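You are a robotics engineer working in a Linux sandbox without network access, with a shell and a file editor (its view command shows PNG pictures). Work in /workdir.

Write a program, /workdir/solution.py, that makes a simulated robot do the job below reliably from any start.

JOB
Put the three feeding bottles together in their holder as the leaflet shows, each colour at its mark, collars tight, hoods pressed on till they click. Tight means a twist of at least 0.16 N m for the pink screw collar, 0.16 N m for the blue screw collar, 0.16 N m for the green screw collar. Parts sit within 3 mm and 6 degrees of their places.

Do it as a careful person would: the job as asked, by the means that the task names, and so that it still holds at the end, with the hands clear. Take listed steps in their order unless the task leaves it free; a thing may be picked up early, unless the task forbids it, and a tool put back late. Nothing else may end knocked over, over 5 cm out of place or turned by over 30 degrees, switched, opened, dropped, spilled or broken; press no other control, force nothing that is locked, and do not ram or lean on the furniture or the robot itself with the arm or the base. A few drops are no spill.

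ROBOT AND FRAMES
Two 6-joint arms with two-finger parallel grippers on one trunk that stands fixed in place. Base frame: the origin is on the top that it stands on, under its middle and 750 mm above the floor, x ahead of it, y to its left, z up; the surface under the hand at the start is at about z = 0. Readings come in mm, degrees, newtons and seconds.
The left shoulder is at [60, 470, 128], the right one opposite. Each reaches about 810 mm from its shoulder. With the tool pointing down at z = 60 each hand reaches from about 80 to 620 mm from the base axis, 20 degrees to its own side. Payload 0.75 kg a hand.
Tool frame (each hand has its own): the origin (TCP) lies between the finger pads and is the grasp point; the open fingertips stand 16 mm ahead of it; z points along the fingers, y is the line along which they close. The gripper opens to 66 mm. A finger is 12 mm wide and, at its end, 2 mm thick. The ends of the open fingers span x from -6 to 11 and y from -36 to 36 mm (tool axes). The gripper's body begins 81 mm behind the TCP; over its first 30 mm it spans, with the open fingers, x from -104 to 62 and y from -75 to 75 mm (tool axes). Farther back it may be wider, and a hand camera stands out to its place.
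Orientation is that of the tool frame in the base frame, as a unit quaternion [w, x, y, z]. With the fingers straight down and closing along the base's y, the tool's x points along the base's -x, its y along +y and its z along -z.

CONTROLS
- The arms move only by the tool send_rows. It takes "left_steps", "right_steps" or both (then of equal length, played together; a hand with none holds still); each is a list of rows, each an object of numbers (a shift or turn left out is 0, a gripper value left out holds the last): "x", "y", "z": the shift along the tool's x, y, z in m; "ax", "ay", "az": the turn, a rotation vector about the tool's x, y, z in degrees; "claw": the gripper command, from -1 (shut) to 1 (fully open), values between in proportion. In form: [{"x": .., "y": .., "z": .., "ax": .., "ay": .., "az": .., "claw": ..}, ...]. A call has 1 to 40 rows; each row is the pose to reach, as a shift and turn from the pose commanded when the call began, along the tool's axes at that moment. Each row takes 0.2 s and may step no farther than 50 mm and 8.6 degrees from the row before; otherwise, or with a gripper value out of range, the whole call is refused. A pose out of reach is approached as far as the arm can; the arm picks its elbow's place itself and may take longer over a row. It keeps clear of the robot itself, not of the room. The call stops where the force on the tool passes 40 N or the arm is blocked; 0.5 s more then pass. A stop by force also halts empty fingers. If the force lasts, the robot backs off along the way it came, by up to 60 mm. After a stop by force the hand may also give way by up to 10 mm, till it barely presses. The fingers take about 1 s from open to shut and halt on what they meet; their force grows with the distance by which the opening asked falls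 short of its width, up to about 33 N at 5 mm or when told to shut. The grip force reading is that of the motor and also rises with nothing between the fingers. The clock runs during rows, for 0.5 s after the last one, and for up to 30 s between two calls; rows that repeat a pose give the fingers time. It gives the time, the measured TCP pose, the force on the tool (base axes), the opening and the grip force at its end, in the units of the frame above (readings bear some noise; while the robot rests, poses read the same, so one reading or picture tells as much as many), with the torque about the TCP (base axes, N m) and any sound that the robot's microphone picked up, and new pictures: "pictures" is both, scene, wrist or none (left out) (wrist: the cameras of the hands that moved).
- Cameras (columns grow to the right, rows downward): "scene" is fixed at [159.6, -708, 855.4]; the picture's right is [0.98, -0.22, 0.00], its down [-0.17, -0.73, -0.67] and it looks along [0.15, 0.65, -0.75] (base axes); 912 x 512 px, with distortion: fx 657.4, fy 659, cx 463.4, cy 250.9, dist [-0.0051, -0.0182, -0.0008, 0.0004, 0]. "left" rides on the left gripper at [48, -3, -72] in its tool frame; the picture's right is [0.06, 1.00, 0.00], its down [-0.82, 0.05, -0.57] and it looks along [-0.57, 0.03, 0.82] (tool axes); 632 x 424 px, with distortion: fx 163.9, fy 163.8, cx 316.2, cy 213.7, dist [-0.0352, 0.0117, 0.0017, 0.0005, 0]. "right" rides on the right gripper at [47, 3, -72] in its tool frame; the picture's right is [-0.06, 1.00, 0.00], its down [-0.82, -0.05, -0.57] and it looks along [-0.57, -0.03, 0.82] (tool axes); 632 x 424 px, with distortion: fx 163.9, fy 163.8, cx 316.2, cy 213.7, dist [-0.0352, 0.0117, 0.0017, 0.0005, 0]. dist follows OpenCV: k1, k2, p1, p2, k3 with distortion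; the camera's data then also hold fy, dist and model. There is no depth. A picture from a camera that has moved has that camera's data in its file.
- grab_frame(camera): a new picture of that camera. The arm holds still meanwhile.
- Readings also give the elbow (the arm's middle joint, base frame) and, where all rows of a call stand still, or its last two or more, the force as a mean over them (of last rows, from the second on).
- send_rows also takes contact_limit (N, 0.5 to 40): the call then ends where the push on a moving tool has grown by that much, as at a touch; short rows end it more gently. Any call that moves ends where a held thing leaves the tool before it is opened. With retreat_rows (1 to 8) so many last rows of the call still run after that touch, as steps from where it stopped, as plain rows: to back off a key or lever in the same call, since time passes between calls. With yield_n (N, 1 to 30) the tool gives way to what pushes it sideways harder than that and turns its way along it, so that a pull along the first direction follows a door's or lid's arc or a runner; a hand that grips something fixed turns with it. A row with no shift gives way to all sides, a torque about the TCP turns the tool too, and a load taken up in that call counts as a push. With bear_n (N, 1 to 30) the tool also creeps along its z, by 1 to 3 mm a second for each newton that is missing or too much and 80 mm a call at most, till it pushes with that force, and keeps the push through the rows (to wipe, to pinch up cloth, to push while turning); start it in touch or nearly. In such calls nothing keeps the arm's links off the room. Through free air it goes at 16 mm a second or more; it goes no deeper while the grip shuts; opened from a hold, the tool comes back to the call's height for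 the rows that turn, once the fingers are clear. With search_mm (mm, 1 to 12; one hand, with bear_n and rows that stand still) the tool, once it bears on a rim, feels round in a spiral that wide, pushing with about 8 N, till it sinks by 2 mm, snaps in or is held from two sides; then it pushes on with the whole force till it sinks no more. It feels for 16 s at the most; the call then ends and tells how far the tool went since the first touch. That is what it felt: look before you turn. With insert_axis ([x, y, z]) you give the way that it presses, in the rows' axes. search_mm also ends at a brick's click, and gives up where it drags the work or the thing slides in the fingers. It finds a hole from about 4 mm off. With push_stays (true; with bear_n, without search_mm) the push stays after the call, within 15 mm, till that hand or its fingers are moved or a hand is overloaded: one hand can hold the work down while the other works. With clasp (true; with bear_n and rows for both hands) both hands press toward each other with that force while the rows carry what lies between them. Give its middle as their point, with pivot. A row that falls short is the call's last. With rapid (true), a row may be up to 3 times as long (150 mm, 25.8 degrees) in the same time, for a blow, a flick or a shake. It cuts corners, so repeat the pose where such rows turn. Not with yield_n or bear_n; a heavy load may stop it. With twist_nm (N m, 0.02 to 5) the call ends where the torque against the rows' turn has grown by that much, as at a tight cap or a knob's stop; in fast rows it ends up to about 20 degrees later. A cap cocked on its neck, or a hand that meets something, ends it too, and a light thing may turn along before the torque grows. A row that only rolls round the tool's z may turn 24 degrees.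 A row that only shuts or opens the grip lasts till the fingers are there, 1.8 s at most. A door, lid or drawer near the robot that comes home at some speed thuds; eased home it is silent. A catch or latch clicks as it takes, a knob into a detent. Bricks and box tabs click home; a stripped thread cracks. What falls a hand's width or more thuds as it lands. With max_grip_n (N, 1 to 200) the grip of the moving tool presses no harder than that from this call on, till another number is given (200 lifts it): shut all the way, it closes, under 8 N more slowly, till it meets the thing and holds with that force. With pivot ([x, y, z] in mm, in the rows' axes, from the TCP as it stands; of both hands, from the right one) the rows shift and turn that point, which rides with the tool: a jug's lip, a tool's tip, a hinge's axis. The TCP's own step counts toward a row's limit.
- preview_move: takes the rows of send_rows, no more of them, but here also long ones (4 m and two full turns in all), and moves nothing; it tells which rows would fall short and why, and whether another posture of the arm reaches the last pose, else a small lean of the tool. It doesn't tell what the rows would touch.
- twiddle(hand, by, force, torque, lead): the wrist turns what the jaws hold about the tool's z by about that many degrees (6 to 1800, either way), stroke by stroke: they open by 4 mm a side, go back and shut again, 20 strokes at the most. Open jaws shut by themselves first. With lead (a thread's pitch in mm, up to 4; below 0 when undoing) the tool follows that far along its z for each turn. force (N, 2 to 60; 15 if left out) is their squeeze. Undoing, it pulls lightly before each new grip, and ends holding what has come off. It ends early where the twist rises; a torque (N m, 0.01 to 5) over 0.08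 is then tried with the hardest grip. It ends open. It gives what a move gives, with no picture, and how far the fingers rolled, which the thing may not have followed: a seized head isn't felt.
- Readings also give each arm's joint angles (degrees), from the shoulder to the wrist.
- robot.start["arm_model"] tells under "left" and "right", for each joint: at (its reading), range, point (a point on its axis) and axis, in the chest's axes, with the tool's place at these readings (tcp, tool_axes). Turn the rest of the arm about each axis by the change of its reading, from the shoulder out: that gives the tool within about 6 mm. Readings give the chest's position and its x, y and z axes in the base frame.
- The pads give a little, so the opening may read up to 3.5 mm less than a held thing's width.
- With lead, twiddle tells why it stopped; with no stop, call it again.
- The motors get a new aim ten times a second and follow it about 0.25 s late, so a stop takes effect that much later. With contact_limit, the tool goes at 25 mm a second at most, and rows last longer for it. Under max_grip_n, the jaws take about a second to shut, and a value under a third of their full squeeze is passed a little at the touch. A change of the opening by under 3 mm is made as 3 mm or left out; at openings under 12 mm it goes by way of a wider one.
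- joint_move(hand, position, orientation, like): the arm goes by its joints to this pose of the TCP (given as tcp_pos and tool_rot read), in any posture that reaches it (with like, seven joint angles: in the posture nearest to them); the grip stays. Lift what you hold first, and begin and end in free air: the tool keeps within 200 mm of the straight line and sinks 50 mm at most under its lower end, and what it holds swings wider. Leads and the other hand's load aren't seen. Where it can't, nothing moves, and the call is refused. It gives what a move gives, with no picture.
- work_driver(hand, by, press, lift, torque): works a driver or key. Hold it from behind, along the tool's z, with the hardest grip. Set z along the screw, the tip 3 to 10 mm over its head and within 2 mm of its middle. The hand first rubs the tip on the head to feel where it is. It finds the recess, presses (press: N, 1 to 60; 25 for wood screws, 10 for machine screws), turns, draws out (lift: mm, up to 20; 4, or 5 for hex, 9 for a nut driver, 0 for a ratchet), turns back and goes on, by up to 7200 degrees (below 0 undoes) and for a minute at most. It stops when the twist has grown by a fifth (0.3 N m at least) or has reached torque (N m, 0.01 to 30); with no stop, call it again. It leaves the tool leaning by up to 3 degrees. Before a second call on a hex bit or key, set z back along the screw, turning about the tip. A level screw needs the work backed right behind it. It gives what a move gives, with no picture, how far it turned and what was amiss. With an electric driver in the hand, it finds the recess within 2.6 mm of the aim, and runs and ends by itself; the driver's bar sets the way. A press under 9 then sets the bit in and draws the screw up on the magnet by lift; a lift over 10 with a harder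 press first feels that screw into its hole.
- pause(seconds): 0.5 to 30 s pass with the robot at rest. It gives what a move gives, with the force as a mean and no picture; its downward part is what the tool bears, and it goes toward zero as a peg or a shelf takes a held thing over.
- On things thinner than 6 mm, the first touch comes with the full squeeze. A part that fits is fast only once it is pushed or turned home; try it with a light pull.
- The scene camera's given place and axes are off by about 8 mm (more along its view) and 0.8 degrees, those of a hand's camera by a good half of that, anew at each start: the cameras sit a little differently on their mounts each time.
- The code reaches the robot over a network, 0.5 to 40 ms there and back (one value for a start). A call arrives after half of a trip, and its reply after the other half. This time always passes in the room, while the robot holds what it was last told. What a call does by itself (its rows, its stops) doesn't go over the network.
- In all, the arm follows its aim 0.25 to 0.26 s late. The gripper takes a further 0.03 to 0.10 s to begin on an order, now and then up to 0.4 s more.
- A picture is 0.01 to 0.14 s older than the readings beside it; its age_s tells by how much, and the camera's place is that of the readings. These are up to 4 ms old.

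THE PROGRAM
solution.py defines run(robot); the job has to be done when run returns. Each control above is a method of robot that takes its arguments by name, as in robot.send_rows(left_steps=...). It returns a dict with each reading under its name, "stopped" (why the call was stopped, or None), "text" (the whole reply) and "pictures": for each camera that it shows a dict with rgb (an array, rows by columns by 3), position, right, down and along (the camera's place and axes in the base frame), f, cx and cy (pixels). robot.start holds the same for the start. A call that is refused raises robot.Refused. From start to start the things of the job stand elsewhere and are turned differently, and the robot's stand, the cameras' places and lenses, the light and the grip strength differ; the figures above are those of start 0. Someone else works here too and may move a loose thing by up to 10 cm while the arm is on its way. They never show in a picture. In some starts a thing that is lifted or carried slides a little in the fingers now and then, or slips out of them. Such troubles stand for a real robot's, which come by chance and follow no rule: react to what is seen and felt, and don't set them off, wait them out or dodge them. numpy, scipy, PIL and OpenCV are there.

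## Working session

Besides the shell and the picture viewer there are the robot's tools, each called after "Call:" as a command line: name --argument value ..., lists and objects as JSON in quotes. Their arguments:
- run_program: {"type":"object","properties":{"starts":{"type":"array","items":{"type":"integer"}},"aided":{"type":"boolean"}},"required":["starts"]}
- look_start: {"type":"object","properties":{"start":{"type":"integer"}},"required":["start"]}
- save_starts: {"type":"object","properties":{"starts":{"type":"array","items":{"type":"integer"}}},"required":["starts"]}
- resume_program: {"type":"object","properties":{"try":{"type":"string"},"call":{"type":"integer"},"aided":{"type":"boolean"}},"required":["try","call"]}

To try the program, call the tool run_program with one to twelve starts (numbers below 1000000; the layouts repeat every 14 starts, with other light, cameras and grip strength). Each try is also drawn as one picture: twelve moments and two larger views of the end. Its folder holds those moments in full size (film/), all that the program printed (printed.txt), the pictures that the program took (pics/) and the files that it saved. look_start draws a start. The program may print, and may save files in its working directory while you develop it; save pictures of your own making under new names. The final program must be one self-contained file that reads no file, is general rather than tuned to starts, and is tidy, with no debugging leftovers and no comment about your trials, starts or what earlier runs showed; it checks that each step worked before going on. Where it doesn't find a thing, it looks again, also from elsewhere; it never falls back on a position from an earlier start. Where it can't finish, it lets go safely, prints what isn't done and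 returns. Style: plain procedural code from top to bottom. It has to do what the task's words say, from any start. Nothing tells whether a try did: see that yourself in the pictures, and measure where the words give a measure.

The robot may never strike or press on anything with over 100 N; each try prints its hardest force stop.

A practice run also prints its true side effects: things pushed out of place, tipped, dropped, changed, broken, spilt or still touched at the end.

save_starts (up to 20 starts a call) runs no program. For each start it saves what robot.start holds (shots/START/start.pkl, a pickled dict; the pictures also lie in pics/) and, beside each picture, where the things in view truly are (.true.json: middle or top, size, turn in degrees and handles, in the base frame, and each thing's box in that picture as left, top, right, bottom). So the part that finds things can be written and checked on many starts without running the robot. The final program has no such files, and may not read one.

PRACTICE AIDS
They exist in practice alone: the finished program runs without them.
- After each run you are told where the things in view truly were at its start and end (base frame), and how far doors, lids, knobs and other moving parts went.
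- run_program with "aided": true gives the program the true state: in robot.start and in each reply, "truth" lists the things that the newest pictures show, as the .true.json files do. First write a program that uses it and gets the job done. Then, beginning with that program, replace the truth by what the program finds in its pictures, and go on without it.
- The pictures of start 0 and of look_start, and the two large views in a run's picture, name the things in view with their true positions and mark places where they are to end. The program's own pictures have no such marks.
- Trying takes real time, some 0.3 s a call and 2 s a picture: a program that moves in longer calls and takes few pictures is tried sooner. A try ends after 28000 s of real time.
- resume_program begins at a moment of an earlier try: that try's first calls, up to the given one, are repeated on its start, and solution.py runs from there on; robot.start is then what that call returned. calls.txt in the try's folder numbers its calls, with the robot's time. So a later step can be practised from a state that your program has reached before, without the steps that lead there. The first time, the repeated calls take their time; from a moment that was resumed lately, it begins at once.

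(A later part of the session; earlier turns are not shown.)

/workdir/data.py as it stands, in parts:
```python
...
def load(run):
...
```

Call:
run_program --starts '[300,301,302,303,304,305,306,307,308,309,310,311]' --aided false

```text
start 300: the program ran to its end; ended at 1193 s after 717 calls; force stops 0; side effects: none; picture: runs/028_start300/film.png
truly, at the start (base frame, mm): bottle holder middle [268.0, 167.0, 17.0], turned -91.0 degrees; pink feeding bottle middle [370.0, 445.0, 64.0], turned -90.0 degrees; air vent tube middle [213.0, 444.0, 45.0], turned -15.0 degrees; rubber teat middle [242.0, -13.0, 28.0], turned 48.0 degrees; blue feeding bottle middle [370.0, 370.0, 64.0], turned -90.0 degrees; air vent tube middle [279.0, 459.0, 45.0], turned -75.0 degrees; rubber teat middle [217.0, -105.0, 28.0], turned -98.0 degrees; green feeding bottle middle [372.0, 535.0, 64.0], turned 128.0 degrees; air vent tube middle [181.0, 539.0, 37.0], turned -58.0 degrees; rubber teat middle [188.0, -162.0, 28.0], turned -109.0 degrees; pink screw collar middle [289.0, -190.0, 21.0], turned -98.0 degrees; pink teat hood middle [388.0, -128.0, 29.0], turned -98.0 degrees; blue screw collar middle [309.0, -41.0, 21.0], turned -98.0 degrees; blue teat hood middle [378.0, -202.0, 29.0], turned -98.0 degrees; green screw collar middle [299.0, -116.0, 21.0], turned -98.0 degrees; green teat hood middle [398.0, -53.0, 29.0], turned -98.0 degrees
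truly, at the end (base frame, mm): bottle holder middle [268.0, 166.0, 17.0], turned -91.0 degrees; pink feeding bottle middle [275.0, 248.0, 67.0], turned -154.0 degrees; blue feeding bottle middle [274.0, 166.0, 67.0], turned -169.0 degrees; air vent tube middle [275.0, 248.0, 100.0], turned -142.0 degrees; green feeding bottle middle [273.0, 84.0, 67.0], turned 80.0 degrees; pink screw collar middle [275.0, 248.0, 124.0], turned 34.0 degrees; pink teat hood middle [275.0, 248.0, 152.0], turned -99.0 degrees; blue screw collar middle [274.0, 166.0, 124.0], turned 59.0 degrees; blue teat hood middle [274.0, 166.0, 152.0], turned -63.0 degrees; green screw collar middle [273.0, 84.0, 124.0], turned 7.0 degrees; green teat hood middle [273.0, 84.0, 151.0], turned 153.0 degrees; teat drying board middle [304.0, -116.0, 4.0], turned -98.0 degrees; lantern base middle [426.0, 176.0, 20.0], turned -88.0 degrees; bottle drying board middle [310.0, 445.0, 23.0], turned -90.0 degrees; chayote middle [280.0, -500.0, 34.0], turned -130.0 degrees; rice bowl middle [480.0, -340.0, 32.0], turned -90.0 degrees

start 301: the program ran to its end; ended at 1352 s after 847 calls; force stops 0; side effects: none; picture: runs/028_start301/film.png
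truly, at the start (base frame, mm): bottle holder middle [212.0, 190.0, 17.0], turned 124.0 degrees; pink feeding bottle middle [370.0, 445.0, 64.0], turned -90.0 degrees; air vent tube middle [282.0, 540.0, 45.0], turned 119.0 degrees; rubber teat middle [208.0, -30.0, 28.0], turned -58.0 degrees; blue feeding bottle middle [370.0, 370.0, 64.0], turned -90.0 degrees; air vent tube middle [203.0, 453.0, 18.0], turned 64.0 degrees; rubber teat middle [202.0, -105.0, 28.0], turned -141.0 degrees; green feeding bottle middle [405.0, 516.0, 64.0], turned -94.0 degrees; air vent tube middle [228.0, 359.0, 45.0], turned 173.0 degrees; rubber teat middle [180.0, -195.0, 28.0], turned -152.0 degrees; pink screw collar middle [285.0, -192.0, 21.0], turned 92.0 degrees; pink teat hood middle [392.0, -124.0, 29.0], turned -88.0 degrees; blue screw collar middle [283.0, -28.0, 21.0], turned 80.0 degrees; blue teat hood middle [394.0, -199.0, 29.0], turned -88.0 degrees; green screw collar middle [302.0, -127.0, 21.0], turned -88.0 degrees; green teat hood middle [390.0, -49.0, 29.0], turned -88.0 degrees
truly, at the end (base frame, mm): bottle holder middle [212.0, 190.0, 17.0], turned 124.0 degrees; pink feeding bottle middle [253.0, 118.0, 67.0], turned 124.0 degrees; blue feeding bottle middle [207.0, 186.0, 67.0], turned -157.0 degrees; green feeding bottle middle [161.0, 254.0, 67.0], turned -44.0 degrees; pink screw collar middle [253.0, 118.0, 124.0], turned -89.0 degrees; pink teat hood middle [253.0, 118.0, 152.0], turned -60.0 degrees; blue screw collar middle [207.0, 186.0, 124.0], turned -103.0 degrees; blue teat hood middle [207.0, 186.0, 152.0], turned -54.0 degrees; green screw collar middle [161.0, 254.0, 124.0], turned 95.0 degrees; green teat hood middle [161.0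, 254.0, 152.0], turned -96.0 degrees; teat drying board middle [309.0, -127.0, 4.0], turned -89.0 degrees; lantern base middle [436.0, 171.0, 20.0], turned -93.0 degrees; bottle drying board middle [316.0, 443.0, 23.0], turned -90.0 degrees; rice bowl middle [480.0, -340.0, 32.0], turned -90.0 degrees; chayote middle [280.0, -500.0, 34.0], turned -130.0 degrees; white basket middle [310.0, -480.0, 28.0], turned -90.0 degrees
the bottle has slipped out of the left hand
the pink collar does not sit in its place

start 302: the program ran to its end; ended at 1220 s after 737 calls; force stops 0; side effects: none; picture: runs/028_start302/film.png
truly, at the start (base frame, mm): bottle holder middle [259.0, 171.0, 17.0], turned -88.0 degrees; pink feeding bottle middle [359.0, 442.0, 64.0], turned -91.0 degrees; air vent tube middle [262.0, 515.0, 45.0], turned -139.0 degrees; rubber teat middle [246.0, 2.0, 28.0], turned -17.0 degrees; blue feeding bottle middle [358.0, 367.0, 64.0], turned -91.0 degrees; air vent tube middle [239.0, 444.0, 45.0], turned -91.0 degrees; rubber teat middle [177.0, -29.0, 24.0], turned 138.0 degrees; green feeding bottle middle [376.0, 535.0, 64.0], turned -117.0 degrees; air vent tube middle [291.0, 347.0, 45.0], turned 135.0 degrees; rubber teat middle [218.0, -147.0, 28.0], turned -32.0 degrees; pink screw collar middle [302.0, -187.0, 21.0], turned 97.0 degrees; pink teat hood middle [405.0, -95.0, 29.0], turned -90.0 degrees; blue screw collar middle [315.0, -20.0, 21.0], turned -90.0 degrees; blue teat hood middle [405.0, -170.0, 29.0], turned -90.0 degrees; green screw collar middle [336.0, -111.0, 21.0], turned -176.0 degrees; green teat hood middle [405.0, -20.0, 29.0], turned -90.0 degrees
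truly, at the end (base frame, mm): bottle holder middle [259.0, 170.0, 17.0], turned -88.0 degrees; pink feeding bottle middle [262.0, 252.0, 67.0], turned 167.0 degrees; blue feeding bottle middle [265.0, 170.0, 67.0], turned 180.0 degrees; green feeding bottle middle [268.0, 88.0, 67.0], turned 158.0 degrees; pink screw collar middle [262.0, 252.0, 124.0], turned -52.0 degrees; pink teat hood middle [262.0, 252.0, 152.0], turned -89.0 degrees; blue screw collar middle [265.0, 170.0, 124.0], turned 66.0 degrees; blue teat hood middle [265.0, 170.0, 152.0], turned -136.0 degrees; green screw collar middle [268.0, 88.0, 124.0], turned -25.0 degrees; green teat hood middle [268.0, 88.0, 152.0], turned -120.0 degrees; bottle drying board middle [299.0, 443.0, 23.0], turned -91.0 degrees; teat drying board middle [320.0, -95.0, 4.0], turned -90.0 degrees; lantern base middle [445.0, 175.0, 20.0], turned -90.0 degrees; rice bowl middle [480.0, -340.0, 32.0], turned -90.0 degrees; chayote middle [280.0, -500.0, 34.0], turned -130.0 degrees; white basket middle [310.0, -480.0, 28.0], turned -90.0 degrees
the fingers have missed the teat

start 303: the program ran to its end; ended at 1208 s after 747 calls; force stops 0; side effects: none; picture: runs/028_start303/film.png
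truly, at the start (base frame, mm): bottle holder middle [261.0, 166.0, 17.0], turned -86.0 degrees; pink feeding bottle middle [370.0, 445.0, 64.0], turned -90.0 degrees; air vent tube middle [288.0, 491.0, 45.0], turned -125.0 degrees; rubber teat middle [176.0, -36.0, 24.0], turned -25.0 degrees; blue feeding bottle middle [370.0, 370.0, 64.0], turned -90.0 degrees; air vent tube middle [181.0, 372.0, 37.0], turned 151.0 degrees; rubber teat middle [251.0, -106.0, 28.0], turned -169.0 degrees; green feeding bottle middle [372.0, 550.0, 64.0], turned -106.0 degrees; air vent tube middle [305.0, 418.0, 45.0], turned 11.0 degrees; rubber teat middle [232.0, -170.0, 28.0], turned -90.0 degrees; pink screw collar middle [335.0, -199.0, 21.0], turned -34.0 degrees; pink teat hood middle [405.0, -95.0, 29.0], turned -90.0 degrees; blue screw collar middle [315.0, -20.0, 21.0], turned -90.0 degrees; blue teat hood middle [405.0, -170.0, 29.0], turned -90.0 degrees; green screw collar middle [315.0, -95.0, 21.0], turned -90.0 degrees; green teat hood middle [405.0, -20.0, 29.0], turned -90.0 degrees
truly, at the end (base frame, mm): bottle holder middle [261.0, 166.0, 17.0], turned -86.0 degrees; pink feeding bottle middle [262.0, 247.0, 67.0], turned -145.0 degrees; blue feeding bottle middle [267.0, 166.0, 67.0], turned 177.0 degrees; green feeding bottle middle [273.0, 84.0, 67.0], turned -158.0 degrees; pink screw collar middle [262.0, 247.0, 124.0], turned 173.0 degrees; pink teat hood middle [262.0, 247.0, 152.0], turned -58.0 degrees; blue screw collar middle [267.0, 166.0, 124.0], turned 70.0 degrees; blue teat hood middle [267.0, 166.0, 151.0], turned -163.0 degrees; green screw collar middle [273.0, 84.0, 124.0], turned 67.0 degrees; green teat hood middle [273.0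, 84.0, 152.0], turned -92.0 degrees; lantern base middle [428.0, 170.0, 20.0], turned -86.0 degrees; bottle drying board middle [310.0, 445.0, 23.0], turned -90.0 degrees; teat drying board middle [320.0, -95.0, 4.0], turned -90.0 degrees; chayote middle [280.0, -500.0, 34.0], turned -130.0 degrees; rice bowl middle [480.0, -340.0, 32.0], turned -90.0 degrees; white basket middle [310.0, -480.0, 28.0], turned -90.0 degrees
the pink collar does not sit in its place

start 304: the program ran to its end; ended at 1280 s after 774 calls; force stops 0; side effects: none; picture: runs/028_start304/film.png
truly, at the start (base frame, mm): bottle holder middle [273.0, 172.0, 17.0], turned 90.0 degrees; pink feeding bottle middle [354.0, 461.0, 64.0], turned -84.0 degrees; air vent tube middle [253.0, 558.0, 45.0], turned 55.0 degrees; rubber teat middle [237.0, -38.0, 28.0], turned 101.0 degrees; blue feeding bottle middle [361.0, 387.0, 64.0], turned -84.0 degrees; air vent tube middle [195.0, 448.0, 45.0], turned -30.0 degrees; rubber teat middle [237.0, -128.0, 28.0], turned -165.0 degrees; green feeding bottle middle [346.0, 536.0, 64.0], turned -84.0 degrees; air vent tube middle [268.0, 409.0, 45.0], turned 64.0 degrees; rubber teat middle [179.0, -213.0, 24.0], turned 109.0 degrees; pink screw collar middle [303.0, -200.0, 21.0], turned -53.0 degrees; pink teat hood middle [405.0, -95.0, 29.0], turned -90.0 degrees; blue screw collar middle [335.0, -2.0, 21.0], turned 62.0 degrees; blue teat hood middle [405.0, -170.0, 29.0], turned -90.0 degrees; green screw collar middle [315.0, -95.0, 21.0], turned -90.0 degrees; green teat hood middle [405.0, -20.0, 29.0], turned -90.0 degrees
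truly, at the end (base frame, mm): bottle holder middle [273.0, 171.0, 17.0], turned 90.0 degrees; pink feeding bottle middle [266.0, 89.0, 67.0], turned 118.0 degrees; blue feeding bottle middle [267.0, 171.0, 67.0], turned 178.0 degrees; green feeding bottle middle [268.0, 253.0, 67.0], turned 144.0 degrees; pink screw collar middle [266.0, 89.0, 124.0], turned 118.0 degrees; pink teat hood middle [266.0, 89.0, 152.0], turned -111.0 degrees; blue screw collar middle [267.0, 171.0, 124.0], turned -158.0 degrees; blue teat hood middle [267.0, 171.0, 152.0], turned -118.0 degrees; green screw collar middle [268.0, 253.0, 124.0], turned 33.0 degrees; green teat hood middle [268.0, 253.0, 151.0], turned -110.0 degrees; teat drying board middle [320.0, -95.0, 4.0], turned -90.0 degrees; lantern base middle [437.0, 166.0, 20.0], turned -88.0 degrees; bottle drying board middle [294.0, 456.0, 23.0], turned -84.0 degrees; chayote middle [280.0, -500.0, 34.0], turned -130.0 degrees; rice bowl middle [480.0, -340.0, 32.0], turned -90.0 degrees; white basket middle [310.0, -480.0, 28.0], turned -90.0 degrees
the pink collar does not sit in its place

start 305: the program ran to its end; ended at 1374 s after 628 calls; force stops 0; side effects: none; picture: runs/028_start305/film.png
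truly, at the start (base frame, mm): bottle holder middle [239.0, 192.0, 17.0], turned -90.0 degrees; pink feeding bottle middle [338.0, 448.0, 64.0], turned -77.0 degrees; air vent tube middle [207.0, 464.0, 19.0], turned 166.0 degrees; rubber teat middle [232.0, -17.0, 28.0], turned 14.0 degrees; blue feeding bottle middle [370.0, 370.0, 64.0], turned -90.0 degrees; air vent tube middle [248.0, 488.0, 45.0], turned -151.0 degrees; rubber teat middle [187.0, -106.0, 28.0], turned -85.0 degrees; green feeding bottle middle [370.0, 520.0, 64.0], turned -90.0 degrees; air vent tube middle [156.0, 350.0, 13.0], turned 59.0 degrees; rubber teat middle [224.0, -169.0, 28.0], turned 167.0 degrees; pink screw collar middle [306.0, -191.0, 21.0], turned 82.0 degrees; pink teat hood middle [383.0, -125.0, 29.0], turned -94.0 degrees; blue screw collar middle [298.0, -44.0, 21.0], turned -94.0 degrees; blue teat hood middle [378.0, -200.0, 29.0], turned -94.0 degrees; green screw collar middle [293.0, -119.0, 21.0], turned -94.0 degrees; green teat hood middle [388.0, -50.0, 29.0], turned -94.0 degrees
truly, at the end (base frame, mm): bottle holder middle [239.0, 192.0, 17.0], turned -90.0 degrees; pink feeding bottle middle [244.0, 274.0, 67.0], turned -118.0 degrees; air vent tube middle [246.0, 110.0, 100.0], turned 98.0 degrees; rubber teat middle [244.0, 275.0, 145.0], turned 42.0 degrees; blue feeding bottle middle [244.0, 192.0, 67.0], turned -171.0 degrees; air vent tube middle [245.0, 275.0, 100.0], turned 178.0 degrees; rubber teat middle [244.0, 192.0, 145.0], turned -76.0 degrees; green feeding bottle middle [245.0, 109.0, 67.0], turned -105.0 degrees; rubber teat middle [466.0, 334.0, 11.0], turned -92.0 degrees; pink screw collar middle [306.0, -191.0, 21.0], turned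 82.0 degrees; pink teat hood middle [383.0, -125.0, 29.0], turned -94.0 degrees; blue screw collar middle [298.0, -44.0, 21.0], turned -94.0 degrees; blue teat hood middle [378.0, -200.0, 29.0], turned -94.0 degrees; green screw collar middle [293.0, -119.0, 21.0], turned -94.0 degrees; green teat hood middle [388.0, -50.0, 29.0], turned -94.0 degrees; teat drying board middle [298.0, -120.0, 4.0], turned -94.0 degrees
the teat has slipped out of the left hand
the teat cannot be taken as it seems to lie
the teat cannot be taken as it seems to lie
the teat cannot be taken as it seems to lie
the teat cannot be taken as it seems to lie
the teat cannot be taken as it seems to lie
the teat cannot be taken as it seems to lie
the teat is not where it was
the teat cannot be taken as it seems to lie
the teat cannot be taken as it seems to lie
Not done: fitting the teat for green
Not done: fitting the collar for pink, blue, green
Not done: fitting the hood for pink, blue, green

start 306: the program ran to its end; ended at 1283 s after 792 calls; force stops 0; side effects: none; picture: runs/028_start306/film.png
truly, at the start (base frame, mm): bottle holder middle [270.0, 175.0, 17.0], turned -90.0 degrees; pink feeding bottle middle [354.0, 451.0, 64.0], turned -92.0 degrees; air vent tube middle [242.0, 549.0, 45.0], turned 24.0 degrees; rubber teat middle [209.0, 10.0, 28.0], turned 119.0 degrees; blue feeding bottle middle [351.0, 376.0, 64.0], turned -92.0 degrees; air vent tube middle [252.0, 473.0, 45.0], turned 5.0 degrees; rubber teat middle [240.0, -67.0, 28.0], turned 39.0 degrees; green feeding bottle middle [368.0, 555.0, 64.0], turned -24.0 degrees; air vent tube middle [191.0, 356.0, 45.0], turned 107.0 degrees; rubber teat middle [254.0, -202.0, 28.0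], turned -13.0 degrees; pink screw collar middle [315.0, -170.0, 21.0], turned -90.0 degrees; pink teat hood middle [405.0, -95.0, 29.0], turned -90.0 degrees; blue screw collar middle [315.0, -20.0, 21.0], turned -90.0 degrees; blue teat hood middle [405.0, -170.0, 29.0], turned -90.0 degrees; green screw collar middle [315.0, -95.0, 21.0], turned -90.0 degrees; green teat hood middle [405.0, -20.0, 29.0], turned -90.0 degrees
truly, at the end (base frame, mm): bottle holder middle [270.0, 175.0, 17.0], turned -90.0 degrees; pink feeding bottle middle [277.0, 256.0, 67.0], turned -154.0 degrees; blue feeding bottle middle [276.0, 174.0, 67.0], turned 168.0 degrees; air vent tube middle [277.0, 255.0, 100.0], turned -70.0 degrees; green feeding bottle middle [277.0, 92.0, 67.0], turned -119.0 degrees; pink screw collar middle [277.0, 256.0, 124.0], turned 49.0 degrees; pink teat hood middle [277.0, 256.0, 152.0], turned -92.0 degrees; blue screw collar middle [276.0, 174.0, 124.0], turned 61.0 degrees; blue teat hood middle [276.0, 174.0, 151.0], turned -103.0 degrees; green screw collar middle [277.0, 92.0, 124.0], turned 51.0 degrees; green teat hood middle [277.0, 92.0, 152.0], turned -173.0 degrees; lantern base middle [436.0, 192.0, 20.0], turned -89.0 degrees; teat drying board middle [320.0, -95.0, 4.0], turned -90.0 degrees; bottle drying board middle [294.0, 453.0, 23.0], turned -92.0 degrees; rice bowl middle [480.0, -340.0, 32.0], turned -90.0 degrees; chayote middle [280.0, -500.0, 34.0], turned -130.0 degrees

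start 307: the program ran to its end; ended at 1277 s after 801 calls; force stops 0; side effects: none; picture: runs/028_start307/film.png
truly, at the start (base frame, mm): bottle holder middle [276.0, 178.0, 17.0], turned -90.0 degrees; pink feeding bottle middle [370.0, 445.0, 64.0], turned -90.0 degrees; air vent tube middle [289.0, 343.0, 45.0], turned 17.0 degrees; rubber teat middle [232.0, -20.0, 28.0], turned -90.0 degrees; blue feeding bottle middle [370.0, 370.0, 64.0], turned -90.0 degrees; air vent tube middle [227.0, 342.0, 45.0], turned 102.0 degrees; rubber teat middle [240.0, -111.0, 28.0], turned 106.0 degrees; green feeding bottle middle [331.0, 549.0, 64.0], turned -66.0 degrees; air vent tube middle [192.0, 435.0, 45.0], turned 103.0 degrees; rubber teat middle [215.0, -218.0, 25.0], turned 81.0 degrees; pink screw collar middle [298.0, -182.0, 21.0], turned 0.0 degrees; pink teat hood middle [405.0, -95.0, 29.0], turned -90.0 degrees; blue screw collar middle [315.0, -20.0, 21.0], turned -90.0 degrees; blue teat hood middle [405.0, -170.0, 29.0], turned -90.0 degrees; green screw collar middle [315.0, -95.0, 21.0], turned -90.0 degrees; green teat hood middle [405.0, -20.0, 29.0], turned -90.0 degrees
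truly, at the end (base frame, mm): bottle holder middle [276.0, 178.0, 17.0], turned -90.0 degrees; pink feeding bottle middle [283.0, 260.0, 67.0], turned 179.0 degrees; blue feeding bottle middle [283.0, 178.0, 67.0], turned -121.0 degrees; green feeding bottle middle [283.0, 96.0, 67.0], turned 178.0 degrees; pink screw collar middle [283.0, 260.0, 124.0], turned 157.0 degrees; pink teat hood middle [283.0, 260.0, 152.0], turned -98.0 degrees; blue screw collar middle [283.0, 178.0, 124.0], turned 63.0 degrees; blue teat hood middle [283.0, 178.0, 152.0], turned 171.0 degrees; green screw collar middle [283.0, 96.0, 124.0], turned 46.0 degrees; green teat hood middle [283.0, 96.0, 152.0], turned -96.0 degrees; lantern base middle [437.0, 190.0, 20.0], turned -91.0 degrees; teat drying board middle [320.0, -95.0, 4.0], turned -90.0 degrees; bottle drying board middle [310.0, 445.0, 23.0], turned -90.0 degrees; chayote middle [280.0, -500.0, 34.0], turned -130.0 degrees; rice bowl middle [480.0, -340.0, 32.0], turned -90.0 degrees; white basket middle [310.0, -480.0, 28.0], turned -90.0 degrees

start 308: the program ran to its end; ended at 1368 s after 838 calls; force stops 0; side effects: none; picture: runs/028_start308/film.png
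truly, at the start (base frame, mm): bottle holder middle [240.0, 117.0, 17.0], turned 71.0 degrees; pink feeding bottle middle [354.0, 406.0, 64.0], turned -89.0 degrees; air vent tube middle [296.0, 353.0, 45.0], turned 175.0 degrees; rubber teat middle [188.0, -80.0, 28.0], turned -19.0 degrees; blue feeding bottle middle [355.0, 331.0, 64.0], turned -89.0 degrees; air vent tube middle [217.0, 499.0, 45.0], turned -38.0 degrees; rubber teat middle [215.0, -147.0, 28.0], turned -91.0 degrees; green feeding bottle middle [353.0, 481.0, 64.0], turned -89.0 degrees; air vent tube middle [226.0, 303.0, 45.0], turned 56.0 degrees; rubber teat middle [232.0, -210.0, 28.0], turned -179.0 degrees; pink screw collar middle [296.0, -224.0, 21.0], turned -91.0 degrees; pink teat hood middle [388.0, -152.0, 29.0], turned -91.0 degrees; blue screw collar middle [300.0, -74.0, 21.0], turned -91.0 degrees; blue teat hood middle [386.0, -226.0, 29.0], turned -91.0 degrees; green screw collar middle [315.0, -151.0, 21.0], turned -2.0 degrees; green teat hood middle [390.0, -77.0, 29.0], turned -91.0 degrees
truly, at the end (base frame, mm): bottle holder middle [240.0, 117.0, 17.0], turned 71.0 degrees; pink feeding bottle middle [208.0, 40.0, 67.0], turned -162.0 degrees; blue feeding bottle middle [234.0, 118.0, 67.0], turned -175.0 degrees; green feeding bottle middle [260.0, 196.0, 67.0], turned -159.0 degrees; air vent tube middle [208.0, 41.0, 100.0], turned -16.0 degrees; pink screw collar middle [208.0, 40.0, 124.0], turned 94.0 degrees; pink teat hood middle [208.0, 40.0, 151.0], turned 109.0 degrees; blue screw collar middle [234.0, 118.0, 124.0], turned 75.0 degrees; blue teat hood middle [234.0, 118.0, 152.0], turned 104.0 degrees; green screw collar middle [260.0, 196.0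, 124.0], turned -121.0 degrees; green teat hood middle [260.0, 196.0, 152.0], turned -153.0 degrees; teat drying board middle [302.0, -147.0, 4.0], turned -92.0 degrees; bottle drying board middle [294.0, 405.0, 23.0], turned -89.0 degrees; rice bowl middle [480.0, -390.0, 32.0], turned -90.0 degrees; lantern base middle [439.0, 111.0, 20.0], turned -93.0 degrees; white basket middle [310.0, -530.0, 28.0], turned -90.0 degrees
the tube is not where it was
the blue collar does not sit in its place
the pink collar does not sit in its place

start 309: the program ran to its end; ended at 1331 s after 811 calls; force stops 0; side effects: none; picture: runs/028_start309/film.png
truly, at the start (base frame, mm): bottle holder middle [238.0, 180.0, 17.0], turned -81.0 degrees; pink feeding bottle middle [370.0, 445.0, 64.0], turned -90.0 degrees; air vent tube middle [249.0, 461.0, 45.0], turned 99.0 degrees; rubber teat middle [193.0, -53.0, 28.0], turned -77.0 degrees; blue feeding bottle middle [370.0, 370.0, 64.0], turned -90.0 degrees; air vent tube middle [193.0, 401.0, 45.0], turned -91.0 degrees; rubber teat middle [220.0, -108.0, 28.0], turned -87.0 degrees; green feeding bottle middle [403.0, 540.0, 64.0], turned -102.0 degrees; air vent tube middle [285.0, 354.0, 45.0], turned -21.0 degrees; rubber teat middle [222.0, -165.0, 28.0], turned 173.0 degrees; pink screw collar middle [307.0, -178.0, 21.0], turned -87.0 degrees; pink teat hood middle [392.0, -98.0, 29.0], turned -87.0 degrees; blue screw collar middle [298.0, -29.0, 21.0], turned -87.0 degrees; blue teat hood middle [397.0, -173.0, 29.0], turned -87.0 degrees; green screw collar middle [302.0, -103.0, 21.0], turned -87.0 degrees; green teat hood middle [388.0, -23.0, 29.0], turned -87.0 degrees
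truly, at the end (base frame, mm): bottle holder middle [238.0, 179.0, 17.0], turned -81.0 degrees; pink feeding bottle middle [232.0, 261.0, 67.0], turned -151.0 degrees; blue feeding bottle middle [244.0, 180.0, 67.0], turned -174.0 degrees; green feeding bottle middle [257.0, 99.0, 67.0], turned -145.0 degrees; pink screw collar middle [232.0, 261.0, 124.0], turned 127.0 degrees; pink teat hood middle [232.0, 261.0, 152.0], turned -99.0 degrees; blue screw collar middle [244.0, 180.0, 124.0], turned 75.0 degrees; blue teat hood middle [244.0, 180.0, 152.0], turned -101.0 degrees; green screw collar middle [257.0, 99.0, 124.0], turned 74.0 degrees; green teat hood middle [257.0, 99.0, 152.0], turned -130.0 degrees; lantern base middle [429.0, 197.0, 20.0], turned -94.0 degrees; teat drying board middle [307.0, -103.0, 4.0], turned -87.0 degrees; bottle drying board middle [310.0, 445.0, 23.0], turned -90.0 degrees; chayote middle [280.0, -500.0, 34.0], turned -130.0 degrees; rice bowl middle [480.0, -340.0, 32.0], turned -90.0 degrees; white basket middle [310.0, -480.0, 28.0], turned -90.0 degrees
the tube is not where it was
the bottle on the green bottle is not to be seen
the green collar does not sit in its place

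start 310: the program ran to its end; ended at 1290 s after 791 calls; force stops 0; side effects: none; picture: runs/028_start310/film.png
truly, at the start (base frame, mm): bottle holder middle [256.0, 164.0, 17.0], turned -85.0 degrees; pink feeding bottle middle [362.0, 451.0, 64.0], turned -91.0 degrees; air vent tube middle [265.0, 412.0, 45.0], turned -173.0 degrees; rubber teat middle [231.0, -7.0, 28.0], turned -20.0 degrees; blue feeding bottle middle [361.0, 377.0, 64.0], turned -91.0 degrees; air vent tube middle [189.0, 410.0, 45.0], turned 168.0 degrees; rubber teat middle [208.0, -85.0, 28.0], turned 44.0 degrees; green feeding bottle middle [364.0, 526.0, 64.0], turned -91.0 degrees; air vent tube middle [239.0, 309.0, 19.0], turned 100.0 degrees; rubber teat middle [206.0, -220.0, 25.0], turned -67.0 degrees; pink screw collar middle [315.0, -170.0, 21.0], turned -90.0 degrees; pink teat hood middle [405.0, -95.0, 29.0], turned -90.0 degrees; blue screw collar middle [315.0, -20.0, 21.0], turned -90.0 degrees; blue teat hood middle [405.0, -170.0, 29.0], turned -90.0 degrees; green screw collar middle [315.0, -95.0, 21.0], turned -90.0 degrees; green teat hood middle [405.0, -20.0, 29.0], turned -90.0 degrees
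truly, at the end (base frame, mm): bottle holder middle [256.0, 163.0, 17.0], turned -85.0 degrees; pink feeding bottle middle [255.0, 245.0, 67.0], turned 179.0 degrees; blue feeding bottle middle [262.0, 164.0, 67.0], turned -155.0 degrees; green feeding bottle middle [270.0, 82.0, 67.0], turned 88.0 degrees; pink screw collar middle [255.0, 245.0, 124.0], turned 103.0 degrees; pink teat hood middle [255.0, 245.0, 152.0], turned -31.0 degrees; blue screw collar middle [262.0, 164.0, 124.0], turned 81.0 degrees; blue teat hood middle [262.0, 164.0, 152.0], turned -27.0 degrees; green screw collar middle [270.0, 82.0, 124.0], turned 9.0 degrees; green teat hood middle [270.0, 82.0, 152.0], turned -81.0 degrees; lantern base middle [437.0, 191.0, 20.0], turned -91.0 degrees; teat drying board middle [321.0, -97.0, 4.0], turned -90.0 degrees; bottle drying board middle [302.0, 454.0, 23.0], turned -91.0 degrees; chayote middle [280.0, -500.0, 34.0], turned -130.0 degrees; rice bowl middle [480.0, -340.0, 32.0], turned -90.0 degrees; white basket middle [310.0, -480.0, 28.0], turned -90.0 degrees
the teat is not where it was
the teat is not where it was

start 311: the program ran to its end; ended at 1324 s after 820 calls; force stops 0; side effects: none; picture: runs/028_start311/film.png
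truly, at the start (base frame, mm): bottle holder middle [242.0, 186.0, 17.0], turned -81.0 degrees; pink feeding bottle middle [370.0, 445.0, 64.0], turned -90.0 degrees; air vent tube middle [309.0, 429.0, 45.0], turned 81.0 degrees; rubber teat middle [232.0, -20.0, 28.0], turned -90.0 degrees; blue feeding bottle middle [370.0, 370.0, 64.0], turned -90.0 degrees; air vent tube middle [307.0, 494.0, 45.0], turned 106.0 degrees; rubber teat middle [226.0, -78.0, 28.0], turned -79.0 degrees; green feeding bottle middle [370.0, 520.0, 64.0], turned -90.0 degrees; air vent tube middle [210.0, 493.0, 20.0], turned 89.0 degrees; rubber teat middle [214.0, -203.0, 28.0], turned 161.0 degrees; pink screw collar middle [303.0, -185.0, 21.0], turned 100.0 degrees; pink teat hood middle [405.0, -95.0, 29.0], turned -90.0 degrees; blue screw collar middle [315.0, -20.0, 21.0], turned -90.0 degrees; blue teat hood middle [405.0, -170.0, 29.0], turned -90.0 degrees; green screw collar middle [315.0, -95.0, 21.0], turned -90.0 degrees; green teat hood middle [405.0, -20.0, 29.0], turned -90.0 degrees
truly, at the end (base frame, mm): bottle holder middle [242.0, 186.0, 17.0], turned -81.0 degrees; pink feeding bottle middle [235.0, 267.0, 67.0], turned -146.0 degrees; blue feeding bottle middle [248.0, 186.0, 67.0], turned 180.0 degrees; green feeding bottle middle [262.0, 105.0, 67.0], turned -172.0 degrees; pink screw collar middle [235.0, 267.0, 124.0], turned -52.0 degrees; pink teat hood middle [235.0, 267.0, 152.0], turned -63.0 degrees; blue screw collar middle [248.0, 186.0, 124.0], turned 74.0 degrees; blue teat hood middle [248.0, 186.0, 151.0], turned -20.0 degrees; green screw collar middle [262.0, 105.0, 124.0], turned 81.0 degrees; green teat hood middle [262.0, 105.0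, 152.0], turned -18.0 degrees; teat drying board middle [320.0, -95.0, 4.0], turned -90.0 degrees; bottle drying board middle [310.0, 445.0, 23.0], turned -90.0 degrees; lantern base middle [431.0, 154.0, 20.0], turned -90.0 degrees; rice bowl middle [480.0, -340.0, 32.0], turned -90.0 degrees; chayote middle [280.0, -500.0, 34.0], turned -130.0 degrees; white basket middle [310.0, -480.0, 28.0], turned -90.0 degrees
the pink hood is not where it was
```

```bash
cd /workdir && cp solution.py sol_028.py; ls runs/028_start305 runs/028_start305/film; ls runs/028_start305/pics | wc -l; grep -n -i "left the tool\|thud" runs/028_start305/calls.txt | head; sed -n 1,5p runs/028_start305/calls.txt | cut -c1-200
```

```text
runs/028_start305:
calls.txt
film
film.png
pics
printed.txt
solution.py

runs/028_start305/film:
00_0s.png
01_51s.png
02_125s.png
03_174s.png
04_243s.png
05_342s.png
06_425s.png
07_593s.png
08_831s.png
09_1038s.png
10_1221s.png
11_1374s.png
398
1 2.0 s send_rows
2 3.5 s send_rows
3 3.5 s grab_frame
4 8.6 s send_rows
5 8.6 s grab_frame
```

View /workdir/runs/028_start305/film.png

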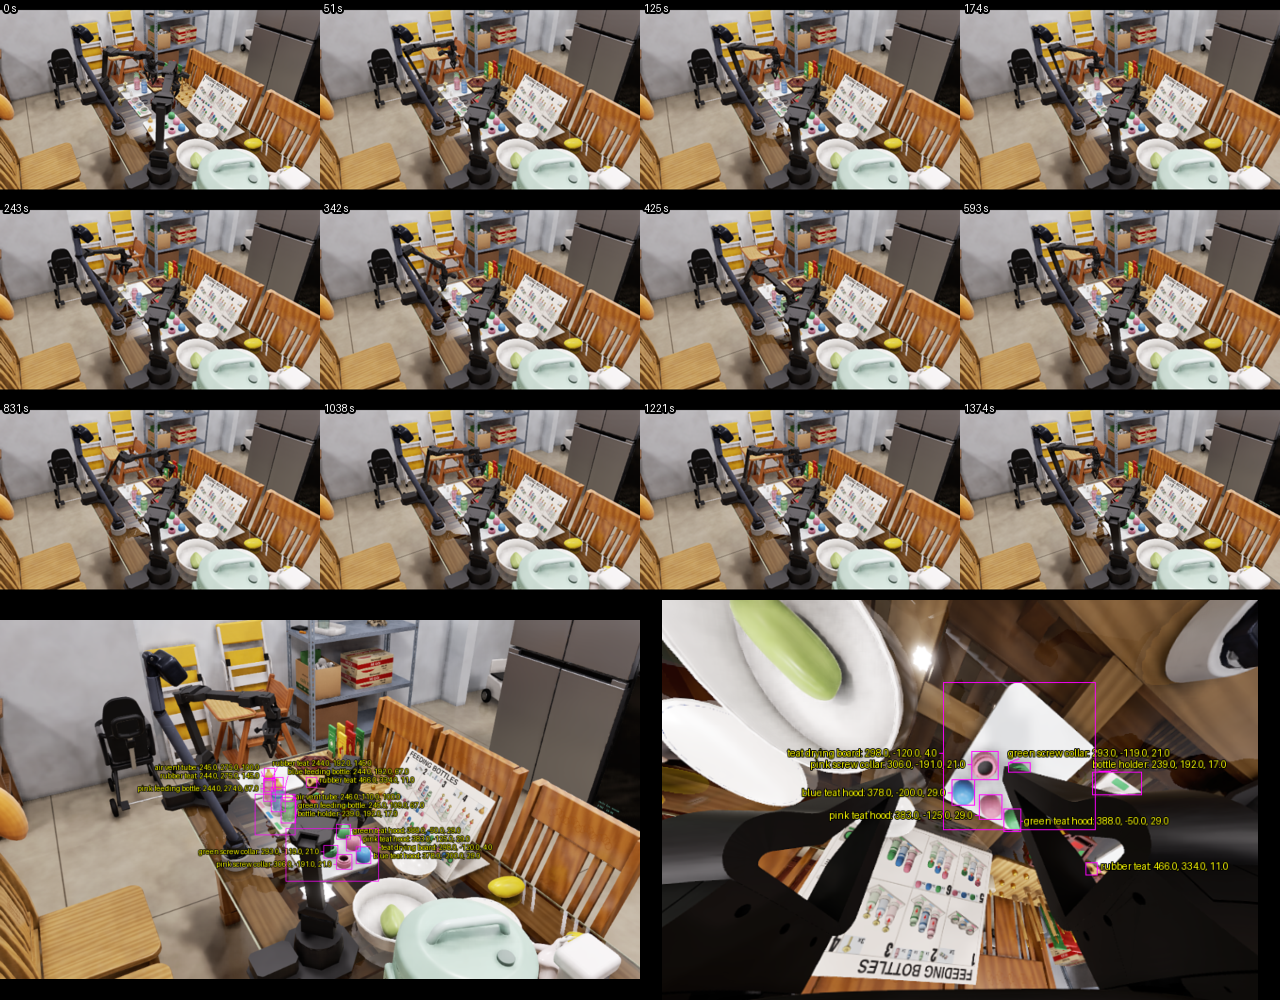

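```bash
cd /workdir && ls runs/028_start305/pics | tail -4; python3 - <<'E'
import json,glob,cv2,numpy as np
fs=sorted(glob.glob('runs/028_start305/pics/*left.json'))
T=np.array([466,334,11.]);c=[]
for f in fs[-110:]:
    d=json.load(open(f));d=d.get('camera',d) if isinstance(d.get('camera'),dict) else d
    p=np.array(d['position']);R=np.array([d['right'],d['down'],d['along']]);x=R@(T-p)
    if x[2]>0:
        u=d['f']*x[:2]/x[2]+[d['cx'],d['cy']]
        if 60<u[0]<570 and 40<u[1]<200: c.append((np.linalg.norm(x),f,u))
c.sort(key=lambda a:a[0]);ims=[]
for dd,f,u in c[:40:5]:
    im=cv2.copyMakeBorder(cv2.imread(f[:-5]+'.png'),80,80,80,80,0);x,y=u.astype(int)+80
    ims.append(cv2.resize(im[y-70:y+70,x-70:x+70],(400,400),interpolation=cv2.INTER_CUBIC));print(f[-14:],int(dd))
while len(ims)<8: ims.append(ims[0]*0)
cv2.imwrite('view/a.png',np.vstack([np.hstack(ims[:4]),np.hstack(ims[4:8])]))
E
```

```text
677_left.json
677_left.png
679_left.json
679_left.png
/627_left.json 288
/606_left.json 296
/519_left.json 298
/675_left.json 304
/665_left.json 306
/536_left.json 309
/547_left.json 318
/623_left.json 330
```

View /workdir/view/a.png

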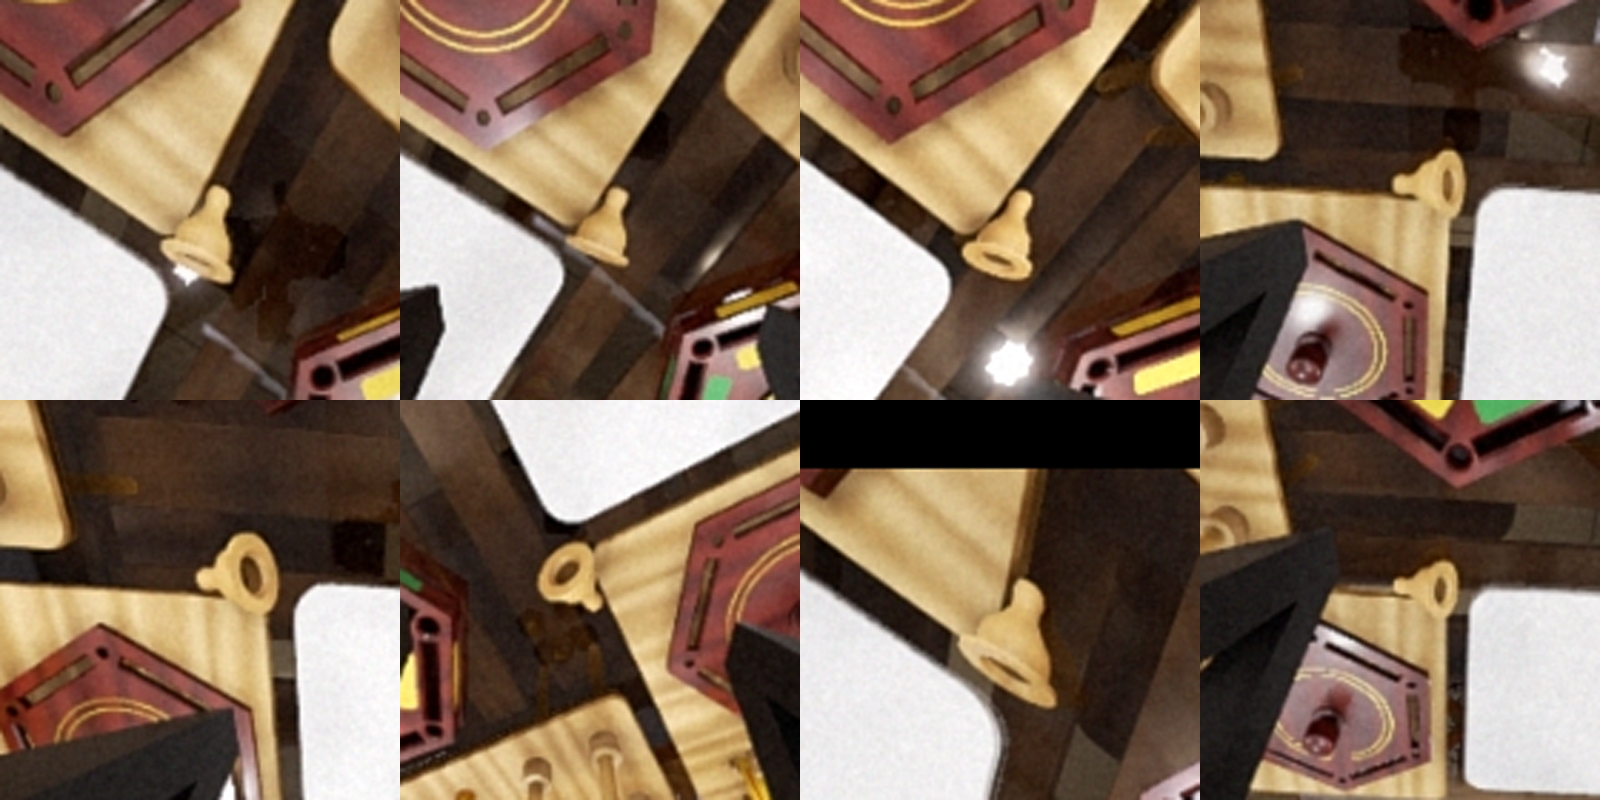

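```bash
cd /workdir && grep -l "slipped" runs/*/printed.txt; for f in $(grep -l "slipped" runs/*/trace.txt); do echo "== $f"; grep -B5 -A7 "slipped" $f | grep -v "ease\|settle" | cut -c1-160; done 2>/dev/null | head -70; cat exp4.py rec.py
```

```text
runs/018_start0/printed.txt
runs/020_start1/printed.txt
runs/028_start301/printed.txt
runs/028_start305/printed.txt
== runs/018_start0/trace.txt
[165 312s]    grip 14.9 12.6
[167 314s]    held [-1.4  0.2 -0.  -0.3 -0.3 -0. ] s0.86/0.60 ERR [-1.5 -1.8 -1.3] t1/1 w14.9
[167 314s] SET green
[168 316s]      bear None [219.6 494.7 225.7] [-0.7, 0.6, -2.4] Mz 0.01 q6 -54 stopped in row 5 (left hand): the held thing left the tool;  ['heard: thud']
[168 316s] TROUBLE the tube has slipped out of the left hand
[170 318s] SEARCH [('tube', None)] [219.7 494.3 225.7]
[176 332s]    found tube [192.8 521.3  17.8] t70.5 s0.81/1.00 0.83 TRUE [195, 523, 17] t68 y128
[176 332s] TAKE left tube [192.8 521.3  17.8] t70.5 s0.81/1.00 a75 h6.4 tries0 TRUE [195, 523, 17] t68 y128
[178 340s]    look [ 0.6  1.2 -0.7 -1.   1.6  0.4] tube [193.4 522.6  17.2] t68.7 s0.85/1.00 ERR [-1.6 -0.4  0.2] t69/68
[183 348s]    grip 8.9 21.1
== runs/020_start1/trace.txt
[94 204s]    look [ 0.9  0.1  0.1 -0.1 -0.1  0. ] green bottle [392.  544.2  63.6] t0.4 s0.87/1.00 ERR [-11.    4.2  -0.4] t0/0
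[102 215s]    grip 37.8 17.9
[103 218s] TROUBLE the bottle has slipped out of the left hand
[106 221s] SEARCH [('bottle', 'green')] [391.9 543.3 181. ]
[112 237s]    found green bottle [392.4 544.7  62.2] t0.1 s0.69/1.00 0.75 TRUE [404, 541, 64] t0 y-102
[112 237s] TAKE left green bottle [392.4 544.7  62.2] t0.1 s0.69/1.00 a6 h0.4 tries2 TRUE [404, 541, 64] t0 y-102
[114 239s]    look [ 0.   0.3  1.4 -0.2  0.1  0. ] green bottle [392.4 545.   63.5] t0.3 s0.87/1.00 ERR [-11.6   4.   -0.5] t0/0
[119 247s]    grip 38.3 19.2
exec(open('/workdir/dev.py').read())
_n=[0];_step=take_next_step
def take_next_step():
    _n[0]+=1
    if _n[0]>int(open('/workdir/steps.txt').read()): scene['patience']=0;return
    _step()
"""Development only: records all robot calls."""
import pickle, time, sys, traceback
class Rec:
    def __init__(s,robot):
        s.r=robot;s.start=robot.start;s.Refused=robot.Refused;s.log=[];s.truth=robot.start.get('truth');s.note(robot.start,'start',{})
    def note(s,r,kind,kw):
        d={k:v for k,v in r.items() if k not in('pictures',)}
        d['pics']={c:{k:v for k,v in p.items() if k!='rgb'} for c,p in (r.get('pictures') or {}).items()}
        d['kind']=kind;d['n']=len(s.log);d['args']=kw;s.log.append(d)
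        if r.get('truth'): s.truth=r['truth']
    def __getattr__(s,name):
        f=getattr(s.r,name)
        def call(**kw):
            r=f(**kw);s.note(r,name,kw);return r
        return call
    def save(s): pickle.dump(s.log,open('log.pkl','wb'))
```

```bash
cd /workdir && python3 - <<'E'
import json,glob,numpy as np
for run,(a,b) in (('028_start305',(395,470)),('028_start301',(95,215))):
    print(run)
    L=[l.split() for l in open(f'runs/{run}/calls.txt')]
    t=[float(l[1]) for l in L if l[3]=='grab_frame']
    fs=sorted(glob.glob(f'runs/{run}/pics/*.json'))
    fs=[f for f in fs if 'scene' not in f and '/000_' not in f]
    for tt,f in zip(t,fs):
        if a<tt<b:
            d=json.load(open(f));print(tt,f[-14:],np.round(d['position']))
E
```

```text
028_start305
409.0 /262_left.json [242. 163. 261.]
413.1 /264_left.json [205.  94. 257.]
417.6 /267_left.json [193. -13. 162.]
427.4 /274_left.json [194. -19. 158.]
432.0 /277_left.json [234. 269. 254.]
441.8 /285_left.json [207. 251. 276.]
445.9 /287_left.json [234. 324. 283.]
450.9 /291_left.json [184. -24. 148.]
468.8 /304_left.json [185. -40. 145.]
028_start301
126.6 /054_left.json [341. 414. 250.]
137.5 /063_left.json [348. 406. 249.]
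143.3 /068_left.json [197. 177. 240.]
155.9 /080_left.json [227. 228. 255.]
159.9 /082_left.json [156. 194. 237.]
162.8 /084_left.json [344. 408. 250.]
173.8 /094_left.json [344. 409. 252.]
182.1 /098_left.json [257. 106. 242.]
190.8 /106_left.json [228. 158. 255.]
194.9 /109_left.json [220.  82. 239.]
200.6 /111_left.json [442. 496. 250.]
```

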